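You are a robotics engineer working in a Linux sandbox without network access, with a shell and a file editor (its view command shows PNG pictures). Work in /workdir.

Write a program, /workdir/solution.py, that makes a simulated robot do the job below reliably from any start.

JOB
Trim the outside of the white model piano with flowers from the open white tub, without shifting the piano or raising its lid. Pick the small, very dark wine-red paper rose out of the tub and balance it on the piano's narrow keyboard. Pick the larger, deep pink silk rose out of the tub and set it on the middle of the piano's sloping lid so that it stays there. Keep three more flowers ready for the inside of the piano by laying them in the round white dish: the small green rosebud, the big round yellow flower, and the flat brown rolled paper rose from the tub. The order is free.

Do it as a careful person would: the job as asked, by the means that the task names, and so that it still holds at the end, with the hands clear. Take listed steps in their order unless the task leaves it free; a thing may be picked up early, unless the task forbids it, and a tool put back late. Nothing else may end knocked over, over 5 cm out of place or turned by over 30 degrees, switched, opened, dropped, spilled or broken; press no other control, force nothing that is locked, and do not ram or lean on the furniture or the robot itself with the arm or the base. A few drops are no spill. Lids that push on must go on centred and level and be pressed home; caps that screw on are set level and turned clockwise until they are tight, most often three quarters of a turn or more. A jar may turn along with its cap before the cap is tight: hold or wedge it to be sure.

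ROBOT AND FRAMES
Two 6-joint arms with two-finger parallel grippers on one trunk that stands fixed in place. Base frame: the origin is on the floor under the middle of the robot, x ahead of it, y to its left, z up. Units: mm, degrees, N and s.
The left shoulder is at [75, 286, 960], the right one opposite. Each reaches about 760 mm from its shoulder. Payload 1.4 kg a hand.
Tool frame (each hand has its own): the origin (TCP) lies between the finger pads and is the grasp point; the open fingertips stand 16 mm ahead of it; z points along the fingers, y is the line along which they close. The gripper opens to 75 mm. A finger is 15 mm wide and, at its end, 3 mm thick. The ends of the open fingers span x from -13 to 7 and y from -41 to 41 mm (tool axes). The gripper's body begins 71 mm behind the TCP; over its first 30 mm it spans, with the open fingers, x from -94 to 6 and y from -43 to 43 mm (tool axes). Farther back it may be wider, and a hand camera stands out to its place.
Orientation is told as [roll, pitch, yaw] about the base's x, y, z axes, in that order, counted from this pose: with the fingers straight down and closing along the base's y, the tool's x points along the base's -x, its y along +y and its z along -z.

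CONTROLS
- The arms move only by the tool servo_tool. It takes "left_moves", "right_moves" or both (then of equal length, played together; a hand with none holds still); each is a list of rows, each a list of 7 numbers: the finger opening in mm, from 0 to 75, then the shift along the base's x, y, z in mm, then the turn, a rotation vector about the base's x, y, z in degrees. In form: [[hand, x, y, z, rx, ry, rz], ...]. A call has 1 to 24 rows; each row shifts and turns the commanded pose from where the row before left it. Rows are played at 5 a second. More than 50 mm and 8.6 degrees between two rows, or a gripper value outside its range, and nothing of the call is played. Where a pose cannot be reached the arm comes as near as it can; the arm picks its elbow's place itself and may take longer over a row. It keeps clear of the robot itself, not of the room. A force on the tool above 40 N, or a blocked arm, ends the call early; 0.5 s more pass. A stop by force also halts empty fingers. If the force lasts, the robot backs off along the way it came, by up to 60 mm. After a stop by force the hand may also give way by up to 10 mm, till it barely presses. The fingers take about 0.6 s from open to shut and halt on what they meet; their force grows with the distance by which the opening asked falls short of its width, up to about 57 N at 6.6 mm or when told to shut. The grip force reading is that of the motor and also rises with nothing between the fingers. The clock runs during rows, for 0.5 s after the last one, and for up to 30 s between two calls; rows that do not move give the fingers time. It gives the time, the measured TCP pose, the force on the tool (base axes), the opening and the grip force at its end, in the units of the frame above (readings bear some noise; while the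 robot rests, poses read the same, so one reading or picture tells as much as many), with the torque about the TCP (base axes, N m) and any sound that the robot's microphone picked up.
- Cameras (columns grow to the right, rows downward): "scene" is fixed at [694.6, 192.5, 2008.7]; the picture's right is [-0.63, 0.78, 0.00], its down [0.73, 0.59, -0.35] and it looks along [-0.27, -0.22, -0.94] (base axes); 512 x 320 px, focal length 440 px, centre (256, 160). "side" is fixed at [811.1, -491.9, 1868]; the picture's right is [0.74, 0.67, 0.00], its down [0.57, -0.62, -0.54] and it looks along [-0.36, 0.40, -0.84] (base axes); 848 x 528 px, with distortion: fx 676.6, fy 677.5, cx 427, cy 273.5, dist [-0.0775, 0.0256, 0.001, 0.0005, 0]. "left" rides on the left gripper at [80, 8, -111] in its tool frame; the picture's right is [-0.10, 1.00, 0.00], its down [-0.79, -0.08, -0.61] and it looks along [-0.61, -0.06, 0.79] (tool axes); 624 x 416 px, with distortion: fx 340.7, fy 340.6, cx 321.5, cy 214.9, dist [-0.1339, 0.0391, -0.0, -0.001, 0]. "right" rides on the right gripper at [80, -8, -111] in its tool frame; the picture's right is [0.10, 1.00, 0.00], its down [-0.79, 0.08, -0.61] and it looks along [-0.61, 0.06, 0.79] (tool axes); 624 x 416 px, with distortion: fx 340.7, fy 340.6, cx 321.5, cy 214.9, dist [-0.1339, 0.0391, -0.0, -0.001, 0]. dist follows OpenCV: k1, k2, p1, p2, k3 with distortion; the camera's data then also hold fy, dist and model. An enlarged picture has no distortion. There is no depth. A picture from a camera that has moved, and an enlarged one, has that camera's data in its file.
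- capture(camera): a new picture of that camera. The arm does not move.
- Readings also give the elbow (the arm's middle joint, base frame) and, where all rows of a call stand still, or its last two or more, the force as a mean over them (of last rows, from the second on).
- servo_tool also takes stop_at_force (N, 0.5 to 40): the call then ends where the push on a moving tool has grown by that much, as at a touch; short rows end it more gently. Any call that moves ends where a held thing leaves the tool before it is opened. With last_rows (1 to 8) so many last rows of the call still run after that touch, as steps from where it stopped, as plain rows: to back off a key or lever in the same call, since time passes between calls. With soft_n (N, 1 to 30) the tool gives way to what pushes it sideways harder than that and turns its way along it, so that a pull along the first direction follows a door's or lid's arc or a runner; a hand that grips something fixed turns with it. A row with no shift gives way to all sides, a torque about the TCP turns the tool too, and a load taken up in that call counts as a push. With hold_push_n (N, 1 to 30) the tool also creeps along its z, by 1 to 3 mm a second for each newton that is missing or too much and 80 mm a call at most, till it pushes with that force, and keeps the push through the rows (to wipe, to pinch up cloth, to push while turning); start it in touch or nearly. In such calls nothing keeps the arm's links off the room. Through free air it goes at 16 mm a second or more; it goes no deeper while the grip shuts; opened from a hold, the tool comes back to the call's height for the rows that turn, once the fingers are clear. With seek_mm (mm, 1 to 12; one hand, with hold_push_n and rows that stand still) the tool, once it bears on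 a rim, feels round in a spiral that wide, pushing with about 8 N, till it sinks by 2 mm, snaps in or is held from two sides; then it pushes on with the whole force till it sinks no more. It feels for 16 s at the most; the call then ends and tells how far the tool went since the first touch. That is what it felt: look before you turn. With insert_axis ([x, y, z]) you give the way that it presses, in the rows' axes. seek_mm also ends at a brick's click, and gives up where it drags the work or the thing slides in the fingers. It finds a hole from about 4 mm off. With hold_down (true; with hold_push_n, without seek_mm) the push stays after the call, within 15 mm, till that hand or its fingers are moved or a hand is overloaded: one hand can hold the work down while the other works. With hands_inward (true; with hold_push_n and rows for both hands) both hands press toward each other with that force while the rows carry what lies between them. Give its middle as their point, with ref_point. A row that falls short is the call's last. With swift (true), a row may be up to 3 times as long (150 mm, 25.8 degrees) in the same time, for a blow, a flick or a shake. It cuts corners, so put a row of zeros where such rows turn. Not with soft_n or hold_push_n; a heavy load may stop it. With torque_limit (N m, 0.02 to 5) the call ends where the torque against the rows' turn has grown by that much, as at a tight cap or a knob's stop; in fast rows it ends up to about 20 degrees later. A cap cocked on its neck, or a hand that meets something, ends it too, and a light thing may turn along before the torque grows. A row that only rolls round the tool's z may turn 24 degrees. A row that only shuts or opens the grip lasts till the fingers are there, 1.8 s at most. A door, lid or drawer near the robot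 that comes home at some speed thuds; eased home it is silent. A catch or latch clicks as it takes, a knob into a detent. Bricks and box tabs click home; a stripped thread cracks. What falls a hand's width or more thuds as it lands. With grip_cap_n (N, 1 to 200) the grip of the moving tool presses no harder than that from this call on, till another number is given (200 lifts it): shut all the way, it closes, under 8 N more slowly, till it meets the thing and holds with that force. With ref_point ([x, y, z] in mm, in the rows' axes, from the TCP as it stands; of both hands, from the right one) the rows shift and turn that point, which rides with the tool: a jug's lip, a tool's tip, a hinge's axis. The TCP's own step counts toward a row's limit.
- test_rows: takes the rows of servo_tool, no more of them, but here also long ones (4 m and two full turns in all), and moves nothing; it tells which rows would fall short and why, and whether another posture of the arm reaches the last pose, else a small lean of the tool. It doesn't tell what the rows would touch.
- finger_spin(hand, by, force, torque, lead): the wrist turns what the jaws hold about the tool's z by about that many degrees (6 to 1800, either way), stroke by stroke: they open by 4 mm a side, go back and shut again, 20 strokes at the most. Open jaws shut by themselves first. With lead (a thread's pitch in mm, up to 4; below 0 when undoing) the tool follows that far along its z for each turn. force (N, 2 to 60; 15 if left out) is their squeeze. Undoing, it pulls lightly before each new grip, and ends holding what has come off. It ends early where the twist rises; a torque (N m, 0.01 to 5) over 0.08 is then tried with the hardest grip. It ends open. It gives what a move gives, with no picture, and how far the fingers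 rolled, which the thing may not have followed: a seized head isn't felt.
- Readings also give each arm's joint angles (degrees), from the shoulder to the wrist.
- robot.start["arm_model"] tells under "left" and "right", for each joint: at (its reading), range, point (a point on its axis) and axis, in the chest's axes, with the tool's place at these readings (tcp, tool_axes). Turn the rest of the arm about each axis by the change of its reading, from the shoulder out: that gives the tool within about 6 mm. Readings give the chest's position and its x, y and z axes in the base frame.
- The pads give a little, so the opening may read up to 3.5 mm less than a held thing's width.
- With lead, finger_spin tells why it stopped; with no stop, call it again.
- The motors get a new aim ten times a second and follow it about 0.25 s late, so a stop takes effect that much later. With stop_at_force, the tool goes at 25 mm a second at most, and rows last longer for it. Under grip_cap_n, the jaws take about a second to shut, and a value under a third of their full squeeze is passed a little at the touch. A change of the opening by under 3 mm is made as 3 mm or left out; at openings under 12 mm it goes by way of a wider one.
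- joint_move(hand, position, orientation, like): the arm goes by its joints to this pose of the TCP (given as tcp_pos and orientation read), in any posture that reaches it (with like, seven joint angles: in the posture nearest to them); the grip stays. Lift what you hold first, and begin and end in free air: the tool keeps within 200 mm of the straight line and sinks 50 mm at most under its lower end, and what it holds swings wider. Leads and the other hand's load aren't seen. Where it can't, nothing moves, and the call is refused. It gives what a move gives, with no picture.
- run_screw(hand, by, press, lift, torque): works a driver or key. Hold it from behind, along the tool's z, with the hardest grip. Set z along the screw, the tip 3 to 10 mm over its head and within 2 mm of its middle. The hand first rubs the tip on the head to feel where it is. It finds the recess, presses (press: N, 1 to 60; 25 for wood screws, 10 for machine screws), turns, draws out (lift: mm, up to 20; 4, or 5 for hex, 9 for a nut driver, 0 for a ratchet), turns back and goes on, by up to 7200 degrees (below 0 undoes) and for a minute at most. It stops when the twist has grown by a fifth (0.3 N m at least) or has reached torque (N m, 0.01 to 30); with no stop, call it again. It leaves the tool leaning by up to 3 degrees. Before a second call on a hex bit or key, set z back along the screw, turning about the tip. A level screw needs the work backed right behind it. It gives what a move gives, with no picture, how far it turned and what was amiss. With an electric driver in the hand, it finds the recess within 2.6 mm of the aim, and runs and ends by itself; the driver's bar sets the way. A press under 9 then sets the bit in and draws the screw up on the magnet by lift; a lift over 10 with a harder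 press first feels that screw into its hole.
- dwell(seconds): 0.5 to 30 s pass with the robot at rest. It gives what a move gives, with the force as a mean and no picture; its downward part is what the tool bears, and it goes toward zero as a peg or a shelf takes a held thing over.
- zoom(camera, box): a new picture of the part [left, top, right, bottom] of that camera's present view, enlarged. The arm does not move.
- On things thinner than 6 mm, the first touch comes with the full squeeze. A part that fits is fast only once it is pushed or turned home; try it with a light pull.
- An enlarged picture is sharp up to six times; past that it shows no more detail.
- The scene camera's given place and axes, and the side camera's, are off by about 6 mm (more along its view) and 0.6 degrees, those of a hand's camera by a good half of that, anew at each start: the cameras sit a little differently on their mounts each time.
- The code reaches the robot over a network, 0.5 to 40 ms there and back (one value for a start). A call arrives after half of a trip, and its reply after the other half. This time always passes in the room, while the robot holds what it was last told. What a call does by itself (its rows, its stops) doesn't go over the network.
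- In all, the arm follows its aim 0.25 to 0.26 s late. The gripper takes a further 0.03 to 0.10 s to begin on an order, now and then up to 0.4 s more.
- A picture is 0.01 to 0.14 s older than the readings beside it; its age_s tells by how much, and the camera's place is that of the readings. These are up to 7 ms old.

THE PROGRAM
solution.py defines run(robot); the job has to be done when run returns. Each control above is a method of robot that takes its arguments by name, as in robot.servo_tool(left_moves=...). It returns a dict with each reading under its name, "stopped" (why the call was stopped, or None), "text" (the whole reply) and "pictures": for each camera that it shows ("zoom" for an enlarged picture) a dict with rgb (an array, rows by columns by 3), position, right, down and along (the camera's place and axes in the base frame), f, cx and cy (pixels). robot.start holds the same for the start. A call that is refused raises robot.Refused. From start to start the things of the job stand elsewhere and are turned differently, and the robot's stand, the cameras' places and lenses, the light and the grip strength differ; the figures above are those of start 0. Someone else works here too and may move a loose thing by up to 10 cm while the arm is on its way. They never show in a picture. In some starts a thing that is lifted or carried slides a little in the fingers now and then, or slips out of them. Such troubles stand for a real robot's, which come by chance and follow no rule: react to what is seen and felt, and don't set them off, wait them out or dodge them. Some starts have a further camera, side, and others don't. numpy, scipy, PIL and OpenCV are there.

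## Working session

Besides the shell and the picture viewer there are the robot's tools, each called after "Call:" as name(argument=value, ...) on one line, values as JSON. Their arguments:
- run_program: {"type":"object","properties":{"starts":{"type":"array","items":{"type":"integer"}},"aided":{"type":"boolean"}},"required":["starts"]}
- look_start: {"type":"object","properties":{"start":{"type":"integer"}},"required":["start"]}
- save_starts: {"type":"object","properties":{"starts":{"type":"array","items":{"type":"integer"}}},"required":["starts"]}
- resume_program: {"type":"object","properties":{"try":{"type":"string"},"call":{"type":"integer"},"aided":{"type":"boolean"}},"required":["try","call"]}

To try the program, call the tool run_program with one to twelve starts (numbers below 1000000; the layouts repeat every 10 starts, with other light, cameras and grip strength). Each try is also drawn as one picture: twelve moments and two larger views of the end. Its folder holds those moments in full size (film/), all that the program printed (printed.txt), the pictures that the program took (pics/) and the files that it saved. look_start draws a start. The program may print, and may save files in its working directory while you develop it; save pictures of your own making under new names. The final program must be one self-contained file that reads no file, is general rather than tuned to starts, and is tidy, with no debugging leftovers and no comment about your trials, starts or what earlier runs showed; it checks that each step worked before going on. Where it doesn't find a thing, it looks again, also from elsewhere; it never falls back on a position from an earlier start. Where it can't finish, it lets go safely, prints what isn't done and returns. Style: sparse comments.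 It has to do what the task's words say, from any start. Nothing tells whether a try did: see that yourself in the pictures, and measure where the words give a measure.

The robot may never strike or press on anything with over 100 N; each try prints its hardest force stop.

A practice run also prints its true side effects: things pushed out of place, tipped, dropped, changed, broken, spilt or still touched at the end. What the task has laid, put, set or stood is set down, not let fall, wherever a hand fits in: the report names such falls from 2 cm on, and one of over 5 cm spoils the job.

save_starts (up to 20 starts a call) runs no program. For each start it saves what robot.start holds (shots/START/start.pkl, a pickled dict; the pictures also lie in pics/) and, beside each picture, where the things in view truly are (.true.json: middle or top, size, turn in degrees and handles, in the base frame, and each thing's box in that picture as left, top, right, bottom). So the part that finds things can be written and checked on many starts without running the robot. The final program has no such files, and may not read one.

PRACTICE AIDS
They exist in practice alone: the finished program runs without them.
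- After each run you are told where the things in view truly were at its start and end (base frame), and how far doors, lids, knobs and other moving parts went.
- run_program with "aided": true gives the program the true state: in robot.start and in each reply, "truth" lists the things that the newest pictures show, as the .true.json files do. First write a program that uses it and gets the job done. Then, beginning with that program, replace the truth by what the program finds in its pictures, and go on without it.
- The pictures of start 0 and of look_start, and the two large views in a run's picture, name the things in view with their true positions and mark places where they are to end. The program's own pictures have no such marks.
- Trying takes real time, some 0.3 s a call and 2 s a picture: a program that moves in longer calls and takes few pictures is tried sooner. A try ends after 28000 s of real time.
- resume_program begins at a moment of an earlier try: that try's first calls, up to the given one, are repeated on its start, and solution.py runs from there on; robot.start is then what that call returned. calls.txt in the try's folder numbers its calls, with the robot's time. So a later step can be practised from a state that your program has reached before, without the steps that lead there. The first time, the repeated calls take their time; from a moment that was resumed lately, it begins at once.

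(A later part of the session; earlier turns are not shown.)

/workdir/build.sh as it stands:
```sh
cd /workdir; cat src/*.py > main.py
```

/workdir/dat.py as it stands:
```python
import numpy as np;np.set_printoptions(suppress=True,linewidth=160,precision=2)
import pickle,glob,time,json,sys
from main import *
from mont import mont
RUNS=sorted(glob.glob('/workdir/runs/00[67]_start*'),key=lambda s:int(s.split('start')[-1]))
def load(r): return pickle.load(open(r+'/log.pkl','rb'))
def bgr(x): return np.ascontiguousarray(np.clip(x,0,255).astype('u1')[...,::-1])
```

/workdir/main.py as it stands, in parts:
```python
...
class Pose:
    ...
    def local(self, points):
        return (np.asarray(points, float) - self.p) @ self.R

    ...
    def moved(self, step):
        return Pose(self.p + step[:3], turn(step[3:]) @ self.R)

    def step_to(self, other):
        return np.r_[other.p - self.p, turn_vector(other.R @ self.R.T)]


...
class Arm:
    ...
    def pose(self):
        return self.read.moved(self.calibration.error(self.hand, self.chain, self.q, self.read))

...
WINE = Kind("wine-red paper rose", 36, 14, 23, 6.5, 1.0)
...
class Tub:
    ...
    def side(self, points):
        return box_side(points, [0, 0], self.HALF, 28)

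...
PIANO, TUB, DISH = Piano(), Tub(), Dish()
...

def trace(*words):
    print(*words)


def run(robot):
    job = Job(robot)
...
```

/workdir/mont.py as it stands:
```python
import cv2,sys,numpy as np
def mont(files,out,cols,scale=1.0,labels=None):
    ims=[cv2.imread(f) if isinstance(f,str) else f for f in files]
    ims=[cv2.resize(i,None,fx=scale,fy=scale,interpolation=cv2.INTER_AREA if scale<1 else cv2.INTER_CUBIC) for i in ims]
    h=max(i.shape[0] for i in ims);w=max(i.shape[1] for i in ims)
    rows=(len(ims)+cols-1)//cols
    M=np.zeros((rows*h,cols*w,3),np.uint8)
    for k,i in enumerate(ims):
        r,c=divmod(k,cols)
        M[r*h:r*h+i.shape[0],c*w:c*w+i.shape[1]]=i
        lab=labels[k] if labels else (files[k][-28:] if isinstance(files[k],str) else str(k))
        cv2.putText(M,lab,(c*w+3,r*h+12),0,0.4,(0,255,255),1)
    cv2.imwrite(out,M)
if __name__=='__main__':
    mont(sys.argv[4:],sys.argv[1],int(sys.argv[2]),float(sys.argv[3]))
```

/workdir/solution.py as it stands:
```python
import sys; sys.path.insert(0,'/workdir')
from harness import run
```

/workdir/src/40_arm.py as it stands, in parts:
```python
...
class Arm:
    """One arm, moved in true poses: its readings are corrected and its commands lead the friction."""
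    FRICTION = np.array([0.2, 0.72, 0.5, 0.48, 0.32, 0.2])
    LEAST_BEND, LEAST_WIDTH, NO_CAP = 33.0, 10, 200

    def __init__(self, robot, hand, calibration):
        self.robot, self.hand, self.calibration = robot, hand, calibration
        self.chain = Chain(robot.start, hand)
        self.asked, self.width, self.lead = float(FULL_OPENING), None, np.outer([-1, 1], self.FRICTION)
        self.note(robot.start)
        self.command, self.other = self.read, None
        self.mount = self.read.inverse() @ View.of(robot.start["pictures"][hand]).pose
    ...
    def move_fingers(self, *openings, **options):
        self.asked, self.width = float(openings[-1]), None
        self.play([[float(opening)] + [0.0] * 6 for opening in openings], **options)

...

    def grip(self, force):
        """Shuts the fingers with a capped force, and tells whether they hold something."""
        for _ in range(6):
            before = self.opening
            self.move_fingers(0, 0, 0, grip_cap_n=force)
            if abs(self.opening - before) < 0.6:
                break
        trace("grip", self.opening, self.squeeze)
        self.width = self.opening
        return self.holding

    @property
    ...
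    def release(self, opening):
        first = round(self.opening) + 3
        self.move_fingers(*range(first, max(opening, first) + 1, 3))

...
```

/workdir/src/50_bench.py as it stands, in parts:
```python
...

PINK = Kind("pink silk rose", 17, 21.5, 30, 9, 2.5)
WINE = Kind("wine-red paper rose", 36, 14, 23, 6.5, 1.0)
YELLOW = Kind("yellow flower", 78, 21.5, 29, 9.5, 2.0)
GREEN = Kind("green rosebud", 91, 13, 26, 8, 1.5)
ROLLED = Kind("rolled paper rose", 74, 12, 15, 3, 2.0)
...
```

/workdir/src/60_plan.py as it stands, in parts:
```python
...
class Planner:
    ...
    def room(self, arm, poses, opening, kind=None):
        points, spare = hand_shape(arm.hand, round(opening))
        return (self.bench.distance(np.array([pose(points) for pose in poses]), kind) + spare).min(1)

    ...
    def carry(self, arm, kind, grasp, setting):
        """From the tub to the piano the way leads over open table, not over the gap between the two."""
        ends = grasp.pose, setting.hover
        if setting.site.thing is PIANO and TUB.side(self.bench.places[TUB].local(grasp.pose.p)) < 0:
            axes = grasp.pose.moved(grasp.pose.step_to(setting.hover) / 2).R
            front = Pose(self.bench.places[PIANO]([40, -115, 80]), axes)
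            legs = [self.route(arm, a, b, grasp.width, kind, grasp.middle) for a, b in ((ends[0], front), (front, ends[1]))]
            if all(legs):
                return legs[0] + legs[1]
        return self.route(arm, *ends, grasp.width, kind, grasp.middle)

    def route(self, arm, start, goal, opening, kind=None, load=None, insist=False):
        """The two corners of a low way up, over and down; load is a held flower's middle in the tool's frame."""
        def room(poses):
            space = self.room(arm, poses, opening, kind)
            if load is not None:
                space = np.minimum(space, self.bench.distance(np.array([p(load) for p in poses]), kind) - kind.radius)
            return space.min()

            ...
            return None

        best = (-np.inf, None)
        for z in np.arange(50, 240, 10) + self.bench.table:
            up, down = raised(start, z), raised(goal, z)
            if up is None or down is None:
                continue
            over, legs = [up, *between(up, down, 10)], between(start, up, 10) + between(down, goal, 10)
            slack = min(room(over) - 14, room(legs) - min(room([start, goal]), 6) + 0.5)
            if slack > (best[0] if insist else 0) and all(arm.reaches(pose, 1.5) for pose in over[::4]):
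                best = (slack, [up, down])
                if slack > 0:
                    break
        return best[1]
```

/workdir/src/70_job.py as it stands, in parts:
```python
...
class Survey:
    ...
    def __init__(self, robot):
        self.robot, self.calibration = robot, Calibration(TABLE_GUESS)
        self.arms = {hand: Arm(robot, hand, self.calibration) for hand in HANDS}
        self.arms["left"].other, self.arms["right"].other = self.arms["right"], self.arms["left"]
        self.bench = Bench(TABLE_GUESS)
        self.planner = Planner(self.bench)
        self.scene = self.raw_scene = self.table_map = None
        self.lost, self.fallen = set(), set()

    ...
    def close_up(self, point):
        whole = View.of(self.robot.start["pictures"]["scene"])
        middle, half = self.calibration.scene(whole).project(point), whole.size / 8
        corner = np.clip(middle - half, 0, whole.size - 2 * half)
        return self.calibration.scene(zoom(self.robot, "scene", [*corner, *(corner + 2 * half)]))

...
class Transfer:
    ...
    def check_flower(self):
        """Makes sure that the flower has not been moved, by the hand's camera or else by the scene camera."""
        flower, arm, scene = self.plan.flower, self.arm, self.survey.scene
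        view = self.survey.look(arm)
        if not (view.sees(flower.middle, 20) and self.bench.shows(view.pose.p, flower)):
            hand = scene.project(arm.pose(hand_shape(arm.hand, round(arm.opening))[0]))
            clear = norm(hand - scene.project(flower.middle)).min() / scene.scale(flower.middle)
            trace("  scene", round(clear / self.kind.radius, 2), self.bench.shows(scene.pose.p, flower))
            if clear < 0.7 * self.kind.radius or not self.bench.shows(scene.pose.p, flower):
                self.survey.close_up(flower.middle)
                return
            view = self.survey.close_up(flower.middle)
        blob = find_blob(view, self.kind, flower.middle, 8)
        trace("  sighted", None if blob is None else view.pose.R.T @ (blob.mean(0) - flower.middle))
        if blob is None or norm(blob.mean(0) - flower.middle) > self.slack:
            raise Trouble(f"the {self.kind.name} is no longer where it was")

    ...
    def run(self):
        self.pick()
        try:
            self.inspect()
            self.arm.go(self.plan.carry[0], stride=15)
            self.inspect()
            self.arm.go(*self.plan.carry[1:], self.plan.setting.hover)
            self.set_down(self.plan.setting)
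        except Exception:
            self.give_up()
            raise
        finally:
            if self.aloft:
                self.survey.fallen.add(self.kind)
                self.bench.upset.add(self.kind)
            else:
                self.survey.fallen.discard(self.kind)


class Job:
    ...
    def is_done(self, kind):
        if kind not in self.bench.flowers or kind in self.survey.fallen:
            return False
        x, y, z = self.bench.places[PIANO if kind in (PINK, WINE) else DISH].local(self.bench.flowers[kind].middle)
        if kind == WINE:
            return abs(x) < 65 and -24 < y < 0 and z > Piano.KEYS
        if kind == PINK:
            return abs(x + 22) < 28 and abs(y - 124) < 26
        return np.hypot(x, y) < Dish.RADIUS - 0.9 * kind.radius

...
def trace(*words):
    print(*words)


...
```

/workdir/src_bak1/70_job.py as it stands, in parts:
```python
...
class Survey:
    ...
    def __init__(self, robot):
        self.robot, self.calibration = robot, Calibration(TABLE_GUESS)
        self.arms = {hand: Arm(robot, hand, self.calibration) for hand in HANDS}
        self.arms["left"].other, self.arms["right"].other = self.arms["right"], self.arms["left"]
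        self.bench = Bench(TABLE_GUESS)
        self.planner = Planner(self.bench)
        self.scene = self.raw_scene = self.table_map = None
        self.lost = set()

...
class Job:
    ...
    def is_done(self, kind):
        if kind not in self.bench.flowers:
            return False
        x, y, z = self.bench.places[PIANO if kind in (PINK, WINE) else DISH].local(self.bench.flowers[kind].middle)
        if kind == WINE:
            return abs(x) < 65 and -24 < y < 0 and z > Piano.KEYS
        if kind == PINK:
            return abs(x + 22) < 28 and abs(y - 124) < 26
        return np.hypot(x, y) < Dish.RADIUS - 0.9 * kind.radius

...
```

```bash
cd /workdir && cat revive.py; cat ex9.py; cat ex9s.py; grep -n "PLAN\|grip\|PRINT" runs/081_start30/trace.txt; grep -n "PLAN\|PRINT\|scene\|sighted" runs/081_start34/trace.txt | head -30
```

```text
import pickle,glob,numpy as np
import main
from main import *
np.set_printoptions(suppress=True,precision=1,linewidth=200)
main.trace=lambda *w:None
class Fake:
    def __init__(s,robot,start): s.r=robot;s.start=start;s.last={};s.log=[]
    def __getattr__(s,n):
        def f(**k):
            s.last=getattr(s.r,n)(**k);s.log.append((n,k,s.last));return s.last
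        return f
    def true(s,name):
        for x in s.last.get('truth',[]):
            if name in x['name']: return np.r_[x['centre'],x['yaw'],x['tilt']]
def revive(robot,run,call):
    start,log=pickle.load(open(glob.glob(f'/workdir/runs/{run}*')[0]+'/log.pkl','rb'))
    f=Fake(robot,start);job=Job(f)
    for n,k,rep in log[:call]:
        if n=='servo_tool':
            for h,a in job.arms.items():
                for row in k.get(h+'_moves',[]): a.command=a.command.moved(np.array(row[1:]));a.opening=row[0]
                a.note(rep)
                if rep['stopped']: a.command=a.read
    return job,f
import sys,pickle; sys.path.insert(0,'/workdir')
from revive import *
G={}
def run(robot):
    try: go(robot)
    except Trouble as t: print(t)
    finally:
        pickle.dump(G['f'].log,open('/workdir/ex9.pkl','wb'))
        for c,r in G['res'].items(): print(c,' '.join(r))
def go(robot):
    V=eval(open('/workdir/variants.txt').read());rng=np.random.default_rng(V['seed'])
    job,f=revive(robot,'077_start22',213);f.Refused=robot.Refused
    d=pickle.load(open('/workdir/runs/077_start22/job.pkl','rb'));s=job.survey;s.calibration.__dict__.update(d['cal']);B=job.bench;B.table=s.calibration.table
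    for h,a in job.arms.items(): a.mount=d['mount'][h]
    a=job.arms['right'];a.asked=0.;a.width=a.opening
    a.play([[0.]*7]);off=np.array([6.6,.3,-.3])
    def piano():
        k=[x for x in f.last['truth'] if x['name']=='piano keyboard'][0];R=turn([0,0,k['yaw']])
        return Pose(np.array(k['top'])+R@[0,12,-61]-off,R)
    def wine(): return f.true('wine')[:3]-off,f.true('wine')[4]
    P=piano();B.places={PIANO:P,TUB:Pose(np.array([530,-100,760.])-off,np.eye(3)),DISH:Pose(np.array([335,-122,760.])-off,np.eye(3))}
    R0=a.pose.R;away=-P.R[:,1];mid=a.pose.local(wine()[0]);rest=12.5;res={};E=[];G.update(f=f,res=res)
    for n in range(V['n']):
      for cond in V['conds']:
        y,h,mode=cond
        R=turn(P.R[:,0]*rng.uniform(-8,8))@turn([0,0,rng.uniform(-10,10)])@R0
        spot=P([0,y,61+rest]);T=lambda hh,out:Pose(spot+UP*hh+away*out-R@mid,R)
        a.go(T(35,10));e=[]
        for hh,out in {'line':((17,7),(11,4.5),(6,2.3),(h+1.5,0.7),(h,0)),'ell':((17,7),(10,5),(h+3,3.5),(h,2),(h,0))}[mode]:
            a.go(T(hh,out),stride=3);e.append((a.pose.p-T(hh,out).p)@P.R)
        E.append(e);p0,t0=wine();a.release(43);p1,t1=wine();P=piano()
        l0,l1=P.local(p0),P.local(p1);fell=l1[2]<60
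        res.setdefault(cond,[]).append(f'{l0[1]:.0f},{l0[2]-61:.0f},{t0:.0f}>'+('FELL' if fell else f'{l1[1]:.0f},{t1:.0f}'))
        if fell or t1>45:
            a.go(a.pose.shifted(UP*40+away*15))
            if fell:
                fl=Flower(WINE,lifted(p1,B.table+11.5),np.eye(2)*14**2);pl=job.direct_plan(fl,job.sites(WINE))
                if pl is None or t1>45: print('end',l1,t1);break
                g=pl.grasp;a.go(*pl.approach,g.hover);a.go(g.pose,stride=6);a.settle(g.pose,1.2);a.grip(1.0);mid=a.pose.local(wine()[0]);rest=12.5;a.go(*pl.carry);continue
            a.go(a.pose.shifted(-UP*25-away*10))
        g=Pose(p1-R0@[0.5,0,9.5],R0);a.go(g,stride=3);a.settle(g,1.5,3)
        if not a.grip(1.0): print('miss');break
        mid=a.pose.local(wine()[0]);rest=wine()[0][2]-P.p[2]-61
        a.go(a.pose.shifted(UP*12+away*3),stride=4)
      else: continue
      break
    E=np.array(E);print('mean',E.mean(0)[:,1:].T,'sd',E.std(0)[:,1:].T,sep='\n');print(piano().p+off)
import pickle,sys,numpy as np
from main import *
np.set_printoptions(suppress=True,precision=1,linewidth=200)
L=pickle.load(open('ex9.pkl','rb'))
for i,(n,k,r) in enumerate(L):
    if n!='servo_tool' or not int(sys.argv[1])<=i<=int(sys.argv[2]): continue
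    t={x['name']:x for x in r['truth']};w=t['wine-red paper rose'];kb=t['piano keyboard'];R=turn([0,0,kb['yaw']]);P=Pose(np.array(kb['top'])+R@[0,12,0],R)
    print(i,int(k['right_moves'][-1][0]),P.local(w['centre']).round().astype(int),w['tilt'],int(w['yaw']),[int(x) for x in w['size']],[int(x) for x in kb['top'][:2]],r['right_opening'],r['right_gripper_force'],r.get('heard') or '',r['stopped'] or '')
3:44 PLAN pink silk rose left (45, 0) 59 bite 9.0 5.3 0.8 [596.6 130.3 873.2]
18:68 grip 36.6 2.3
34:91 PLAN rolled paper rose right (35, 0) 39 bite 1.0 8.1 6.2 [ 331.7 -175.9  768.1]
46:106 grip 23.0 6.2
62:131 PLAN green rosebud right (15, 0) 40 bite 8.0 1.7 5.8 [ 319.8 -146.   768.1]
65:135 PRINT the green rosebud is no longer where it was; looking again
66:147 PLAN green rosebud right (35, 0) 39 bite 8.0 2.4 5.3 [ 319.8 -146.   768.1]
77:161 grip 20.5 2.4
93:184 PLAN yellow flower right (0, 0) 54 bite 9.5 1.6 7.7 [ 355.7 -149.   770.1]
104:199 grip 34.0 2.3
121:222 PLAN wine-red paper rose right (45, 0) 43 bite 6.5 4.2 1.6 [489.4  44.  821.1]
132:239 grip 24.8 0.4
138:244 PRINT the right arm was stopped in row 17 (right hand): the held thing left the tool; the commanded pose is now the measured one; looking again
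139:256 PLAN wine-red paper rose right (45, 0) 43 bite 6.5 5.9 1.4 [489.4  44.  821.1]
150:270 grip 24.2 0.9
154:273 PRINT the right arm was stopped in row 6 (right hand): the held thing left the tool; the commanded pose is now the measured one; looking again
155:285 PLAN wine-red paper rose right (45, 0) 42 bite 6.5 6.1 1.5 [489.4  44.  821.1]
166:300 grip 23.2 1.5
170:303 PRINT the right arm was stopped in row 7 (right hand): the held thing left the tool; the commanded pose is now the measured one; looking again
171:315 PLAN wine-red paper rose right (45, 0) 42 bite 6.5 6.0 1.5 [489.4  43.9 821.1]
182:332 grip 24.2 0.5
186:335 PRINT the right arm was stopped in row 3 (right hand): the held thing left the tool; the commanded pose is now the measured one; looking again
187:347 PLAN wine-red paper rose right (45, 0) 42 bite 6.5 6.0 1.5 [489.5  44.1 821.1]
199:361 grip 21.4 1.5
226:390 PRINT all five flowers are in place
3:42 PLAN pink silk rose left (35, 0) 56 bite 9.0 2.9 0.5 [583.5 133.9 873.6]
4:46   sighted [-0.3 -0.1 -0.1]
6:48   sighted None
7:50 PRINT the pink silk rose is no longer where it was; looking again
8:60 PLAN pink silk rose left (25, 0) 50 bite 9.0 10.9 0.5 [583.6 134.  873.6]
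9:64   scene 0.25 True
10:67   scene 0.24 True
12:71   scene 0.41 True
14:74   scene 0.35 True
20:78   scene 0.37 True
40:103 PLAN rolled paper rose right (25, -6) 33 bite 1.0 8.9 5.4 [ 350.7 -131.4  768.5]
41:106   sighted [ 0.4 -0.8 -0.4]
42:110   sighted [-0.   0.4  0.1]
44:112   sighted [ 0.1 -0.5 -0.1]
46:114   sighted [-0.1 -0.6 -0.1]
48:116   sighted [ 0.4 -0.5 -0.1]
69:140 PLAN green rosebud right (5, 0) 40 bite 8.0 1.3 7.0 [ 332.7 -104.4  768.5]
70:143   sighted [ 0.8 -2.1 -0.5]
71:145   sighted [ 0.9 -2.  -0.4]
73:149   sighted [ 0.8 -2.  -0.3]
75:151   sighted [ 0.8 -1.9 -0.3]
77:156   sighted [ 0.9 -1.6 -0.1]
97:179 PLAN yellow flower right (25, 0) 58 bite 9.5 3.4 6.9 [ 367.6 -105.1  768.6]
98:183   sighted [ 0.4 -0.6 -0.2]
99:186   sighted [ 0.4 -0.6 -0.2]
101:191   sighted [ 0.3 -0.6 -0.1]
103:193   sighted [ 0.2 -0.8 -0.1]
105:196   sighted [ 0.  -0.9 -0.1]
124:221 PLAN wine-red paper rose right (45, 0) 43 bite 6.5 3.7 1.5 [476.7  47.3 821.5]
125:225   sighted [ 3.7 -0.  -0.1]
```

```bash
cd /workdir && head -22 runs/081_start34/trace.txt | cut -c1-160; cat sv.py; ls runs/081_start34 runs/081_start34/pics | head -20
```

```text
28 mount [  75.5   -7.2 -108.1]
41 mount [  86.    10.4 -117.9]
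42 PLAN pink silk rose left (35, 0) 56 bite 9.0 2.9 0.5 [583.5 133.9 873.6]
46   sighted [-0.3 -0.1 -0.1]
47    true pink [484 -79 778 -90   0]
48   sighted None
50 PRINT the pink silk rose is no longer where it was; looking again
60 PLAN pink silk rose left (25, 0) 50 bite 9.0 10.9 0.5 [583.6 134.  873.6]
64   scene 0.25 True
67   scene 0.24 True
68 pick 35.0 off [ 1.9 -0.8 -2.1]
71   scene 0.41 True
72 pick 27.0 off [ 0.7 -0.5  0.1]
74   scene 0.35 True
75 pick 8 off [-1.6  1.  -0.4]
76    true wine [584 -73 775 -90   0]
76    true pink [484 -78 778 -90   0]
76    true rolled [ 584 -126  771  -90    0]
76    true tub [530 -99 789 -90   0]
78   scene 0.37 True
79 pick 0 off [ 0.3  0.2 -1.1]
80    true pink [487 -78 780 -90   1]
import sys,glob,pickle
from mont import mont
def files(r):
    start,log=pickle.load(open(r+'/log.pkl','rb'))
    fs=sorted(f for f in glob.glob(r+'/pics/*.png') if not f.split('/')[-1].startswith('000'))
    fs.sort(key=lambda f:int(f.split('/')[-1].split('_')[0]))
    calls=[i+1 for i,(n,k,rep) in enumerate(log) if n in('zoom','capture')]
    return dict(zip(calls[::-1],fs[::-1]))
if __name__=='__main__':
    r=sorted(glob.glob(f'/workdir/runs/{sys.argv[1]}*'),key=len)[0]
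    F=files(r);ns=[min(F,key=lambda c:abs(c-int(n)+.1)) for n in sys.argv[2:]]
    mont([F[n] for n in ns],'/workdir/v/a.png',3 if len(ns)>4 else 2,.8 if len(ns)>4 else .9,labels=[str(n) for n in ns])
runs/081_start34:
calls.txt
film
film.png
job.pkl
log.pkl
pics
printed.txt
solution.py
trace.txt

runs/081_start34/pics:
000_left.json
000_left.png
000_right.json
000_right.png
000_scene.json
000_scene.png
000_side.json
000_side.png
```

```bash
cd /workdir && cat > ex10.py <<'E'
import numpy as np
def run(robot):
    V=eval(open('/workdir/variants.txt').read());h=V['hand'];o=[robot.start[h+'_opening']];last=[None]
    def mv(ops,**k):
        r=robot.servo_tool(**{h+'_moves':[[float(x)]+[0.]*6 for x in ops]},**k);o[0]=r[h+'_opening'];last[0]=r
        if r.get('heard') or r['stopped']: print(r.get('heard'),r['stopped'])
        return r[h+'_gripper_force']
    out=[]
    for cap in V['caps']:
        F=[]
        for _ in range(9):
            b=o[0];f=mv([0,0,0],grip_cap_n=cap);F=F+[f] if abs(o[0]-b)<0.6 else []
            if len(F)==3: break
        w=[x for x in last[0]['truth'] if V['name'] in x['name']]
        out.append(f"{cap}>{o[0]}:{np.mean(F):.1f}"+(f"(t{w[0]['tilt']},z{w[0]['centre'][2]:.0f})" if w else ''))
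        a=round(o[0]);mv([a+3,a+6][:V.get('n',2)])
    print(' '.join(out))
E
echo "dict(hand='right',name='wine',caps=[1.0,1.0,1.0,1.3,1.3,1.3,1.6,1.6,1.6,2.0,2.0,2.0])" > variants.txt
echo "import sys; sys.path.insert(0,'/workdir')
from ex10 import run" > solution.py
for r in 081_start30 081_start31 077_start23 077_start24; do grep -n "grip" runs/$r/trace.txt | tail -n +5 | head -1; done; sed -n 232,240p runs/081_start30/calls.txt | cut -c1-150
```

```text
132:239 grip 24.8 0.4
127:210 grip 25.8 1.0
96:196 grip 25.9 0.5
95:225 grip 26.1 1.0
232 296.4 s servo_tool
233 296.4 s zoom
234 296.5 s zoom
235 297.7 s servo_tool
236 297.7 s zoom
237 297.7 s zoom
238 300.3 s servo_tool
239 301.4 s servo_tool
240 301.4 s zoom
```

Call:
resume_program(try="081_start30", call=237, aided=true)

```text
start 30: the program ran to its end; ended at 369 s after 60 calls; force stops 0; side effects: spare flower is still touched; picture: runs/082_start30/film.png
truly, at the start (base frame, mm): wine-red paper rose middle [584.0, -74.0, 775.0], turned -90.0 degrees; piano keyboard top [483.0, 47.0, 821.0], turned -60.0 degrees; pink silk rose middle [510.0, -100.0, 778.0], turned -90.0 degrees; piano lid top top [591.0, 135.0, 873.0], turned -60.0 degrees; green rosebud middle [377.0, 18.0, 773.0], turned -36.0 degrees; trinket dish middle [329.0, -153.0, 772.0], turned -173.0 degrees; yellow ranunculus middle [309.0, 85.0, 775.0], turned -179.0 degrees; rolled paper rose middle [584.0, -127.0, 771.0], turned -90.0 degrees; tall support block middle [520.0, 68.0, 853.0], turned -60.0 degrees; black tub lid middle [380.0, 260.0, 762.0], turned -90.0 degrees; piano lid middle [564.0, 113.0, 873.0], turned to 11.9 degrees (shut 12.0, open 96.0); model piano middle [570.0, 100.0,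 808.0], turned -60.0 degrees; flower tub middle [530.0, -100.0, 789.0], turned -90.0 degrees; tall support block middle [625.0, 129.0, 853.0], turned -60.0 degrees
truly, at the end (base frame, mm): wine-red paper rose middle [587.0, -72.0, 775.0], turned -89.0 degrees; piano keyboard top [483.0, 47.0, 821.0], turned -60.0 degrees; pink silk rose middle [582.0, 135.0, 887.0], turned -108.0 degrees; piano lid top top [591.0, 135.0, 873.0], turned -60.0 degrees; green rosebud middle [310.0, -143.0, 781.0], turned -93.0 degrees; trinket dish middle [329.0, -153.0, 772.0], turned -173.0 degrees; yellow ranunculus middle [346.0, -147.0, 783.0], turned -164.0 degrees; rolled paper rose middle [322.0, -177.0, 776.0], turned 17.0 degrees; flower tub middle [531.0, -101.0, 789.0], turned -90.0 degrees; tall support block middle [520.0, 68.0, 853.0], turned -60.0 degrees; model piano middle [570.0, 100.0, 808.0], turned -60.0 degrees; piano lid middle [564.0, 113.0, 873.0], turned to 11.9 degrees (shut 12.0, open 96.0); tall support block middle [625.0, 129.0, 853.0], turned -60.0 degrees; large wooden heart middle [759.0, 90.0, 761.0], turned -85.0 degrees; art brush middle [820.0, -56.0, 765.0], turned 0.0 degrees; art brush middle [820.0, -28.0, 765.0], turned 0.0 degrees
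truly, parts that move: piano lid turns from 12 (shut) to 96 (open) degrees: 11.9 at the start, 11.9 to 11.9 on the way, 11.9 at the end
1.0>24.8:1.1(t19,z775) 1.0>23.0:1.7(t19,z775) 1.0>25.1:0.5(t19,z775) 1.3>24.2:1.2(t19,z775) 1.3>22.5:2.0(t19,z775) 1.3>23.7:1.2(t19,z775) 1.6>23.9:1.0(t19,z775) 1.6>22.5:1.8(t20,z775) 1.6>20.2:4.0(t20,z775) 2.0>21.4:2.4(t20,z775) 2.0>20.2:3.6(t20,z775) 2.0>19.3:4.9(t20,z775)
```

Call:
resume_program(try="081_start31", call=208, aided=true)

```text
start 31: the program ran to its end; ended at 350 s after 60 calls; force stops 0; side effects: tub is still touched; spare flower is still touched; picture: runs/083_start31/film.png
truly, at the start (base frame, mm): wine-red paper rose middle [534.0, -74.0, 775.0], turned -90.0 degrees; piano keyboard top [433.0, 47.0, 821.0], turned -60.0 degrees; pink silk rose middle [460.0, -100.0, 778.0], turned -90.0 degrees; piano lid top top [542.0, 135.0, 873.0], turned -60.0 degrees; green rosebud middle [316.0, -2.0, 773.0], turned 45.0 degrees; trinket dish middle [280.0, -111.0, 772.0], turned -118.0 degrees; yellow ranunculus middle [304.0, 116.0, 775.0], turned 32.0 degrees; rolled paper rose middle [534.0, -127.0, 771.0], turned -90.0 degrees; tall support block middle [470.0, 68.0, 853.0], turned -60.0 degrees; piano lid middle [514.0, 113.0, 873.0], turned to 11.9 degrees (shut 12.0, open 96.0); model piano middle [520.0, 100.0, 808.0], turned -60.0 degrees; black tub lid middle [330.0, 260.0, 762.0], turned -90.0 degrees; flower tub middle [480.0, -100.0, 789.0], turned -90.0 degrees; tall support block middle [575.0, 129.0, 853.0], turned -60.0 degrees; glass mixing mat middle [563.0, 318.0, 762.0], turned -90.0 degrees
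truly, at the end (base frame, mm): wine-red paper rose middle [537.0, -71.0, 775.0], turned -88.0 degrees; piano keyboard top [433.0, 47.0, 821.0], turned -60.0 degrees; pink silk rose middle [534.0, 132.0, 887.0], turned -63.0 degrees; piano lid top top [542.0, 135.0, 873.0], turned -60.0 degrees; green rosebud middle [257.0, -105.0, 781.0], turned -20.0 degrees; trinket dish middle [280.0, -111.0, 772.0], turned -118.0 degrees; yellow ranunculus middle [292.0, -99.0, 783.0], turned 11.0 degrees; rolled paper rose middle [279.0, -131.0, 776.0], turned -92.0 degrees; flower tub middle [480.0, -99.0, 789.0], turned -90.0 degrees; tall support block middle [470.0, 68.0, 853.0], turned -60.0 degrees; model piano middle [520.0, 100.0, 808.0], turned -60.0 degrees; piano lid middle [514.0, 113.0, 873.0], turned to 11.9 degrees (shut 12.0, open 96.0); tall support block middle [575.0, 129.0, 853.0], turned -60.0 degrees; large wooden heart middle [709.0, 90.0, 761.0], turned -85.0 degrees; art brush middle [770.0, -56.0, 765.0], turned 0.0 degrees; art brush middle [770.0, -28.0, 765.0], turned 0.0 degrees
truly, parts that move: piano lid turns from 12 (shut) to 96 (open) degrees: 11.9 at the start, 11.9 to 11.9 on the way, 11.9 at the end
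1.0>25.8:0.9(t2,z775) 1.0>26.0:0.9(t1,z775) 1.0>23.4:2.7(t1,z775) 1.3>22.0:3.1(t5,z775) 1.3>22.6:2.3(t12,z775) 1.3>22.0:2.6(t10,z776) 1.6>24.3:1.5(t5,z775) 1.6>23.0:2.8(t2,z775) 1.6>22.0:3.1(t6,z775) 2.0>23.6:1.8(t5,z775) 2.0>21.3:2.8(t13,z775) 2.0>22.0:2.4(t13,z775)
```

Call:
resume_program(try="077_start23", call=194, aided=true)

```text
start 23: the program ran to its end; ended at 336 s after 60 calls; force stops 0; side effects: spare flower broken; spare flower is still touched; picture: runs/084_start23/film.png
truly, at the start (base frame, mm): wine-red paper rose middle [584.0, -74.0, 775.0], turned -90.0 degrees; piano keyboard top [483.0, 47.0, 821.0], turned -60.0 degrees; pink silk rose middle [510.0, -100.0, 778.0], turned -90.0 degrees; piano lid top top [592.0, 135.0, 873.0], turned -60.0 degrees; green rosebud middle [382.0, 13.0, 773.0], turned 127.0 degrees; trinket dish middle [359.0, -128.0, 772.0], turned 2.0 degrees; yellow ranunculus middle [354.0, 131.0, 775.0], turned 149.0 degrees; rolled paper rose middle [584.0, -127.0, 771.0], turned -90.0 degrees; tall support block middle [520.0, 68.0, 853.0], turned -60.0 degrees; black tub lid middle [380.0, 260.0, 762.0], turned -90.0 degrees; piano lid middle [564.0, 113.0, 873.0], turned to 11.9 degrees (shut 12.0, open 96.0); model piano middle [570.0, 100.0, 808.0], turned -60.0 degrees; flower tub middle [530.0, -100.0, 789.0], turned -90.0 degrees; tall support block middle [625.0, 129.0, 853.0], turned -60.0 degrees; glass mixing mat middle [613.0, 318.0, 762.0], turned -90.0 degrees
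truly, at the end (base frame, mm): wine-red paper rose middle [592.0, -66.0, 775.0], turned -83.0 degrees; piano keyboard top [483.0, 47.0, 821.0], turned -60.0 degrees; pink silk rose middle [586.0, 134.0, 887.0], turned -66.0 degrees; piano lid top top [592.0, 135.0, 873.0], turned -60.0 degrees; green rosebud middle [339.0, -118.0, 781.0], turned 56.0 degrees; trinket dish middle [359.0, -128.0, 772.0], turned 2.0 degrees; yellow ranunculus middle [375.0, -124.0, 783.0], turned 111.0 degrees; rolled paper rose middle [354.0, -150.0, 776.0], turned -20.0 degrees; flower tub middle [532.0, -99.0, 789.0], turned -90.0 degrees; tall support block middle [520.0, 68.0, 853.0], turned -60.0 degrees; model piano middle [570.0, 100.0, 808.0], turned -60.0 degrees; piano lid middle [564.0, 113.0, 873.0], turned to 11.9 degrees (shut 12.0, open 96.0); tall support block middle [625.0, 129.0, 853.0], turned -60.0 degrees; large wooden heart middle [759.0, 90.0, 761.0], turned -85.0 degrees; art brush middle [820.0, -56.0, 765.0], turned 0.0 degrees; art brush middle [820.0, -28.0, 765.0], turned 0.0 degrees
truly, parts that move: piano lid turns from 12 (shut) to 96 (open) degrees: 11.9 at the start, 11.9 to 11.9 on the way, 11.9 at the end
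1.0>25.9:0.9(t2,z775) 1.0>24.3:1.6(t1,z775) 1.0>22.1:2.6(t7,z776) 1.3>23.7:1.4(t11,z776) 1.3>22.2:1.8(t14,z776) 1.3>17.0:3.9(t28,z776) 1.6>21.0:1.1(t19,z775) 1.6>21.1:1.0(t11,z775) 1.6>19.7:1.9(t10,z775) 2.0>18.7:2.5(t16,z775) 2.0>17.1:3.0(t23,z776) 2.0>15.8:4.1(t21,z775)
```

```bash
cd /workdir && cat solution.py && python - <<'E'
import pickle
s,log=pickle.load(open('runs/081_start30/log.pkl','rb'))
for i,(n,k,r) in enumerate(log):
    if k.get('grip_cap_n',200)<100 and i<205: print(i+1,k['grip_cap_n'],[h for h in k if 'moves' in h])
E
echo "dict(hand='left',name='pink',caps=[3,3,3,3.5,3.5,4,4,5,5])" > variants.txt
```

```text
import sys; sys.path.insert(0,'/workdir')
from ex10 import run
66 2.5 ['left_moves']
67 2.5 ['left_moves']
68 2.5 ['left_moves']
105 2.0 ['right_moves']
106 2.0 ['right_moves']
160 1.5 ['right_moves']
161 1.5 ['right_moves']
197 2.0 ['right_moves']
198 2.0 ['right_moves']
199 2.0 ['right_moves']
```

Call:
resume_program(try="081_start30", call=65, aided=true)

```text
start 30: the program ran to its end; ended at 151 s after 49 calls; force stops 0; side effects: trim flower is still touched; picture: runs/085_start30/film.png
truly, at the start (base frame, mm): wine-red paper rose middle [584.0, -74.0, 775.0], turned -90.0 degrees; piano keyboard top [483.0, 47.0, 821.0], turned -60.0 degrees; pink silk rose middle [510.0, -100.0, 778.0], turned -90.0 degrees; piano lid top top [591.0, 135.0, 873.0], turned -60.0 degrees; green rosebud middle [377.0, 18.0, 773.0], turned -36.0 degrees; trinket dish middle [329.0, -153.0, 772.0], turned -173.0 degrees; yellow ranunculus middle [309.0, 85.0, 775.0], turned -179.0 degrees; rolled paper rose middle [584.0, -127.0, 771.0], turned -90.0 degrees; tall support block middle [520.0, 68.0, 853.0], turned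 -60.0 degrees; black tub lid middle [380.0, 260.0, 762.0], turned -90.0 degrees; piano lid middle [564.0, 113.0, 873.0], turned to 11.9 degrees (shut 12.0, open 96.0); model piano middle [570.0, 100.0, 808.0], turned -60.0 degrees; flower tub middle [530.0, -100.0, 789.0], turned -90.0 degrees; tall support block middle [625.0, 129.0, 853.0], turned -60.0 degrees
truly, at the end (base frame, mm): wine-red paper rose middle [585.0, -75.0, 775.0], turned -90.0 degrees; piano keyboard top [483.0, 47.0, 821.0], turned -60.0 degrees; pink silk rose middle [511.0, -99.0, 778.0], turned -92.0 degrees; piano lid top top [591.0, 135.0, 873.0], turned -60.0 degrees; green rosebud middle [377.0, 18.0, 773.0], turned -36.0 degrees; trinket dish middle [329.0, -153.0, 772.0], turned -173.0 degrees; yellow ranunculus middle [309.0, 85.0, 775.0], turned -179.0 degrees; rolled paper rose middle [584.0, -128.0, 771.0], turned -90.0 degrees; flower tub middle [530.0, -101.0, 789.0], turned -90.0 degrees; tall support block middle [520.0, 68.0, 853.0], turned -60.0 degrees; model piano middle [570.0, 100.0, 808.0], turned -60.0 degrees; piano lid middle [564.0, 113.0, 873.0], turned to 11.9 degrees (shut 12.0, open 96.0); tall support block middle [625.0, 129.0, 853.0], turned -60.0 degrees; large wooden heart middle [759.0, 90.0, 761.0], turned -85.0 degrees; art brush middle [820.0, -56.0, 765.0], turned 0.0 degrees; art brush middle [820.0, -28.0, 765.0], turned 0.0 degrees
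truly, parts that move: piano lid turns from 12 (shut) to 96 (open) degrees: 11.9 at the start, 11.9 to 11.9 on the way, 11.9 at the end
3>32.9:2.5(t1,z778) 3>34.3:2.4(t0,z778) 3>33.1:2.8(t0,z778) 3.5>34.3:2.6(t0,z778) 3.5>30.6:4.1(t1,z778) 4>32.7:2.6(t1,z778) 4>27.1:6.4(t1,z778) 5>29.4:4.6(t1,z778) 5>32.2:3.2(t1,z778)
```

```bash
cd /workdir && echo "dict(hand='right',name='green',caps=[2.3,2.3,2.3,2.8,2.8,3.3,3.3,4,4])" > variants.txt
```

```text
(no output)
```

Call:
resume_program(try="081_start30", call=159, aided=true)

```text
start 30: the program ran to its end; ended at 261 s after 45 calls; force stops 0; side effects: bud green is still touched; picture: runs/086_start30/film.png
truly, at the start (base frame, mm): wine-red paper rose middle [584.0, -74.0, 775.0], turned -90.0 degrees; piano keyboard top [483.0, 47.0, 821.0], turned -60.0 degrees; pink silk rose middle [510.0, -100.0, 778.0], turned -90.0 degrees; piano lid top top [591.0, 135.0, 873.0], turned -60.0 degrees; green rosebud middle [377.0, 18.0, 773.0], turned -36.0 degrees; trinket dish middle [329.0, -153.0, 772.0], turned -173.0 degrees; yellow ranunculus middle [309.0, 85.0, 775.0], turned -179.0 degrees; rolled paper rose middle [584.0, -127.0, 771.0], turned -90.0 degrees; tall support block middle [520.0, 68.0, 853.0], turned -60.0 degrees; black tub lid middle [380.0, 260.0, 762.0], turned -90.0 degrees; piano lid middle [564.0, 113.0, 873.0], turned to 11.9 degrees (shut 12.0, open 96.0); model piano middle [570.0, 100.0, 808.0], turned -60.0 degrees; flower tub middle [530.0, -100.0, 789.0], turned -90.0 degrees; tall support block middle [625.0, 129.0, 853.0], turned -60.0 degrees
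truly, at the end (base frame, mm): wine-red paper rose middle [585.0, -74.0, 775.0], turned -90.0 degrees; piano keyboard top [483.0, 47.0, 821.0], turned -60.0 degrees; pink silk rose middle [583.0, 135.0, 887.0], turned -109.0 degrees; piano lid top top [591.0, 135.0, 873.0], turned -60.0 degrees; green rosebud middle [445.0, 31.0, 773.0], turned -32.0 degrees; trinket dish middle [328.0, -153.0, 772.0], turned -173.0 degrees; yellow ranunculus middle [309.0, 85.0, 775.0], turned -179.0 degrees; rolled paper rose middle [321.0, -178.0, 776.0], turned 16.0 degrees; tall support block middle [520.0, 68.0, 853.0], turned -60.0 degrees; model piano middle [570.0, 100.0, 808.0], turned -60.0 degrees; flower tub middle [531.0, -101.0, 789.0], turned -90.0 degrees; piano lid middle [564.0, 113.0, 873.0], turned to 11.9 degrees (shut 12.0, open 96.0); tall support block middle [625.0, 129.0, 853.0], turned -60.0 degrees; black tub lid middle [380.0, 260.0, 762.0], turned -90.0 degrees; wooden plaque middle [350.0, 600.0, 766.0], turned -90.0 degrees; large wooden heart middle [759.0, 90.0, 761.0], turned -85.0 degrees
truly, parts that move: piano lid turns from 12 (shut) to 96 (open) degrees: 11.9 at the start, 11.9 to 11.9 on the way, 11.9 at the end
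2.3>19.1:5.0(t0,z773) 2.3>19.8:4.0(t0,z773) 2.3>22.1:1.9(t0,z773) 2.8>20.7:3.1(t0,z773) 2.8>18.6:5.3(t0,z773) 3.3>20.7:2.9(t0,z773) 3.3>19.6:4.3(t0,z773) 4>18.9:4.9(t0,z773) 4>20.0:3.3(t0,z773)
```

```bash
cd /workdir && echo "dict(hand='right',name='yellow',caps=[2.8,2.8,2.8,3.3,3.3,4,4,4.5,4.5])" > variants.txt
```

```text
(no output)
```

Call:
resume_program(try="081_start30", call=196, aided=true)

```text
start 30: the program ran to its end; ended at 307 s after 46 calls; force stops 0; side effects: ranunculus yellow is still touched; picture: runs/087_start30/film.png
truly, at the start (base frame, mm): wine-red paper rose middle [584.0, -74.0, 775.0], turned -90.0 degrees; piano keyboard top [483.0, 47.0, 821.0], turned -60.0 degrees; pink silk rose middle [510.0, -100.0, 778.0], turned -90.0 degrees; piano lid top top [591.0, 135.0, 873.0], turned -60.0 degrees; green rosebud middle [377.0, 18.0, 773.0], turned -36.0 degrees; trinket dish middle [329.0, -153.0, 772.0], turned -173.0 degrees; yellow ranunculus middle [309.0, 85.0, 775.0], turned -179.0 degrees; rolled paper rose middle [584.0, -127.0, 771.0], turned -90.0 degrees; tall support block middle [520.0, 68.0, 853.0], turned -60.0 degrees; black tub lid middle [380.0, 260.0, 762.0], turned -90.0 degrees; piano lid middle [564.0, 113.0, 873.0], turned to 11.9 degrees (shut 12.0, open 96.0); model piano middle [570.0, 100.0, 808.0], turned -60.0 degrees; flower tub middle [530.0, -100.0, 789.0], turned -90.0 degrees; tall support block middle [625.0, 129.0, 853.0], turned -60.0 degrees
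truly, at the end (base frame, mm): wine-red paper rose middle [585.0, -74.0, 775.0], turned -90.0 degrees; piano keyboard top [483.0, 47.0, 821.0], turned -60.0 degrees; pink silk rose middle [583.0, 135.0, 887.0], turned -109.0 degrees; piano lid top top [591.0, 135.0, 873.0], turned -60.0 degrees; green rosebud middle [312.0, -144.0, 781.0], turned -99.0 degrees; trinket dish middle [328.0, -153.0, 772.0], turned -173.0 degrees; yellow ranunculus middle [308.0, 85.0, 775.0], turned -178.0 degrees; rolled paper rose middle [321.0, -178.0, 776.0], turned 16.0 degrees; black tub lid middle [380.0, 260.0, 762.0], turned -90.0 degrees; tall support block middle [520.0, 68.0, 853.0], turned -60.0 degrees; model piano middle [570.0, 100.0, 808.0], turned -60.0 degrees; piano lid middle [564.0, 113.0, 873.0], turned to 11.9 degrees (shut 12.0, open 96.0); flower tub middle [531.0, -101.0, 789.0], turned -90.0 degrees; wooden plaque middle [350.0, 600.0, 766.0], turned -90.0 degrees; tall support block middle [625.0, 129.0, 853.0], turned -60.0 degrees; wooden craft stick middle [350.0, 700.0, 761.0], turned -90.0 degrees
truly, parts that move: piano lid turns from 12 (shut) to 96 (open) degrees: 11.9 at the start, 11.9 to 11.9 on the way, 11.9 at the end
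2.8>33.1:2.6(t0,z775) 2.8>30.6:3.3(t0,z775) 2.8>32.4:2.5(t0,z775) 3.3>30.8:3.4(t0,z775) 3.3>32.0:2.6(t0,z775) 4>30.8:3.1(t0,z775) 4>29.9:3.3(t0,z775) 4.5>27.1:5.3(t0,z775) 4.5>29.9:3.7(t1,z775)
```

```bash
cd /workdir && cp -r src src_bak3 && python - <<'E'
import re
def sub(f,a,b):
    s=open(f).read();assert s.count(a)==1,(f,a,s.count(a));open(f,'w').write(s.replace(a,b))
sub('src/40_arm.py','''    def grip(self, force):
        """Shuts the fingers with a capped force, and tells whether they hold something."""
        for _ in range(6):
            before = self.opening
            self.move_fingers(0, 0, 0, grip_cap_n=force)
            if abs(self.opening - before) < 0.6:
                break
        trace("grip", self.opening, self.squeeze)
        self.width = self.opening
        return self.holding
''','''    def shut(self, force):
        """Shuts the fingers with a capped force, and returns the force with which they come to rest."""
        resting = []
        for _ in range(8):
            before = self.opening
            self.move_fingers(0, 0, 0, grip_cap_n=force)
            resting = (resting if abs(self.opening - before) < 0.6 else []) + [self.squeeze]
            if len(resting) == 4:
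                break
        trace("grip", self.opening, round(np.mean(resting[-3:]), 1))
        return np.mean(resting[-3:])

    def grip(self, force):
        """Tells whether the fingers hold something; a grip that stays loose is taken anew."""
        for tries_left in (3, 2, 1, 0):
            if self.shut(force) > self.FIRM or self.opening < self.LEAST_WIDTH or not tries_left:
                break
            self.release(round(self.opening) + 6)
            force *= 1.1
        self.width = self.opening
        return self.holding
''')
sub('src/40_arm.py','LEAST_BEND, LEAST_WIDTH, NO_CAP = 33.0, 10, 200','LEAST_BEND, LEAST_WIDTH, FIRM, NO_CAP = 33.0, 10, 1.45, 200')
sub('src/50_bench.py','21.5, 30, 9, 2.5)','21.5, 30, 9, 3.2)')
sub('src/50_bench.py','21.5, 29, 9.5, 2.0)','21.5, 29, 9.5, 3.0)')
sub('src/50_bench.py','13, 26, 8, 1.5)','13, 26, 8, 2.3)')
sub('src/70_job.py','''                self.survey.close_up(flower.middle)
                return''','''                return''')
sub('src/70_job.py','self.lost, self.fallen = set(), set()','self.lost = set()')
sub('src/70_job.py','''            if self.aloft:
                self.survey.fallen.add(self.kind)
                self.bench.upset.add(self.kind)
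            else:
                self.survey.fallen.discard(self.kind)
''','''            if self.aloft:
                self.bench.upset.add(self.kind)
''')
sub('src/70_job.py','if kind not in self.bench.flowers or kind in self.survey.fallen:','if kind not in self.bench.flowers:')
E
cat t11.py
```

```text
from dat import *
import main
main.trace=lambda *w:None
D=pickle.load(open('cal9.pkl','rb'))
class R:
    def test_rows(s,**k): return {"text":""}
def mkjob(i):
    z,S,H,T=D[i];r=R();r.start=load(RUNS[i])[0];J=Job(r);J.bench.table=z;s=J.survey;s.scene=S
    for h,a in J.arms.items(): a.read=s.PARK[h];a.q=a.chain.solve(a.read)
    s.find_all();return J
yw=lambda P:round(float(np.degrees(np.arctan2(-P.R[0,1],P.R[1,1]))))
def show(J,p,t):
    a,g,s,k=p.arm,p.grasp,p.setting,p.flower.kind
    print(k.name[:6],a.hand,g.lean,'yaw',yw(g.pose),yw(s.pose),'open',g.opening,s.opening,'bite',16-g.middle[2],'room',J.planner.room(a,[g.pose],g.opening,k),J.planner.room(a,[s.pose],s.opening,k),'rise',g.rise,'vis',int(J.bench.shows(g.hover(a.mount.p),p.flower)),s.site.foot.p.round(),'elb',a.joints(g.pose)[2].round(),'z',p.approach[1].p[2].round(),[c.p.round().astype(int).tolist() for c in p.carry],round(time.time()-t,1))
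K=dict(p=PINK,w=WINE,r=ROLLED,g=GREEN,y=YELLOW)
if __name__=='__main__':
  for i in map(int,sys.argv[2:]):
    J=mkjob(i);print('--',i,J.bench.places[TUB].p,[[J.arms[h].reaches(p) for p in P] for h,P in Survey.OVERLOOKS.items()] if i==0 else '')
    for k in [K[c] for c in sys.argv[1]]:
      for _ in range(2):
        t=time.time();p=J.plan(k);show(J,p,t)
        J.bench.flowers[k]=replace(J.bench.flowers[k],middle=p.setting.site.foot(UP*k.height/2))
        if p.setting.site.thing: break
```

```bash
cd /workdir && python - <<'E'
def sub(f,a,b):
    s=open(f).read();assert s.count(a)==1,(f,a,s.count(a));open(f,'w').write(s.replace(a,b))
sub('src/60_plan.py','''        ends = grasp.pose, setting.hover
        if setting.site.thing is PIANO and TUB.side(self.bench.places[TUB].local(grasp.pose.p)) < 0:
            axes = grasp.pose.moved(grasp.pose.step_to(setting.hover) / 2).R
            front = Pose(self.bench.places[PIANO]([40, -115, 80]), axes)
            legs = [self.route(arm, a, b, grasp.width, kind, grasp.middle) for a, b in ((ends[0], front), (front, ends[1]))]
            if all(legs):
                return legs[0] + legs[1]
        return self.route(arm, *ends, grasp.width, kind, grasp.middle)

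    def route(self, arm, start, goal, opening, kind=None, load=None, insist=False):''','''        start, goal, load = grasp.pose, setting.hover, (grasp.width, kind, grasp.middle)
        if setting.site.thing is PIANO and TUB.side(self.bench.places[TUB].local(start.p)) < 0:
            front = Pose(self.bench.places[PIANO]([40, -115, 80]), start.moved(start.step_to(goal) / 2).R)
            first = self.route(arm, start, front, *load)
            second = self.route(arm, front, goal, *load, margin=8 if kind == WINE else 14)
            if first and second:
                return first + second
        return self.route(arm, start, goal, *load)

    def route(self, arm, start, goal, opening, kind=None, load=None, insist=False, margin=14):''')
sub('src/60_plan.py','slack = min(room(over) - 14,','slack = min(room(over) - margin,')
E
sh build.sh; python t11.py w 0 1 2 3 4 5 6 7 8 2>&1 | grep -v "^--" | cut -c1-260
```

```text
wine-r right (45, 0) yaw 53 29 open 44 44 bite 6.5 room [6.66] [6.66] rise 47.0 vis 1 [489.  45. 822.] elb 79.0 z 829.0 [[589, -81, 861], [423, -39, 861], [423, -39, 841], [474, 37, 875]] 5.1
wine-r right (45, 0) yaw 55 33 open 44 44 bite 6.5 room [6.66] [6.66] rise 47.0 vis 1 [426.  41. 819.] elb 100.0 z 827.0 [[527, -84, 858], [361, -43, 858], [361, -43, 838], [412, 33, 873]] 5.7
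wine-r right (45, 0) yaw 53 30 open 44 44 bite 6.5 room [6.66] [6.66] rise 41.0 vis 1 [477.  45. 823.] elb 83.0 z 824.0 [[578, -80, 862], [411, -39, 862], [411, -39, 842], [463, 37, 876]] 5.5
wine-r right (45, 0) yaw 57 33 open 44 44 bite 6.5 room [6.66] [6.66] rise 53.0 vis 1 [483.  93. 822.] elb 73.0 z 836.0 [[583, -32, 861], [417, 9, 861], [417, 9, 851], [469, 84, 876]] 5.6
wine-r right (45, 0) yaw 59 36 open 44 44 bite 6.5 room [6.66] [6.66] rise 53.0 vis 1 [479.   4. 822.] elb 81.0 z 835.0 [[582, -120, 861], [415, -82, 861], [415, -82, 841], [465, -5, 875]] 5.4
wine-r right (45, 0) yaw 53 30 open 43 43 bite 6.5 room [6.66] [6.66] rise 47.0 vis 1 [476.  46. 821.] elb 83.0 z 829.0 [[577, -79, 860], [411, -38, 860], [411, -38, 840], [462, 38, 875]] 5.2
wine-r right (45, 0) yaw 54 30 open 44 44 bite 6.5 room [6.66] [6.66] rise 41.0 vis 1 [473.  50. 821.] elb 84.0 z 822.0 [[575, -75, 860], [408, -35, 860], [408, -35, 840], [459, 42, 874]] 5.2
wine-r right (45, 0) yaw 58 33 open 44 44 bite 6.5 room [6.66] [6.66] rise 47.0 vis 1 [485.  97. 819.] elb 71.0 z 827.0 [[587, -27, 858], [420, 13, 858], [420, 13, 838], [471, 89, 873]] 4.7
wine-r right (45, 0) yaw 54 30 open 44 44 bite 6.5 room [6.66] [6.66] rise 41.0 vis 1 [469.  46. 822.] elb 86.0 z 823.0 [[570, -79, 861], [403, -38, 861], [403, -38, 841], [455, 38, 875]] 5.2
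```

```bash
cd /workdir && cat > final.py <<'E'
import re,ast
s=open('main.py').read()
s=s.replace('''def trace(*words):
    print(*words)


''','')
s='\n'.join(l for l in s.split('\n') if not l.strip().startswith('trace('))
s=s.rstrip('\n')+'\n'
assert 'trace' not in s
ast.parse(s)
open('solution.py','w').write(s)
print(len(s.split('\n')),'lines; longest',max(map(len,s.split('\n'))))
E
sh build.sh && python final.py && (python -m pyflakes solution.py || true) 2>&1 | head; awk 'length>120' solution.py | wc -l
```

```text
1418 lines; longest 139
python3.13: No module named pyflakes
13
```

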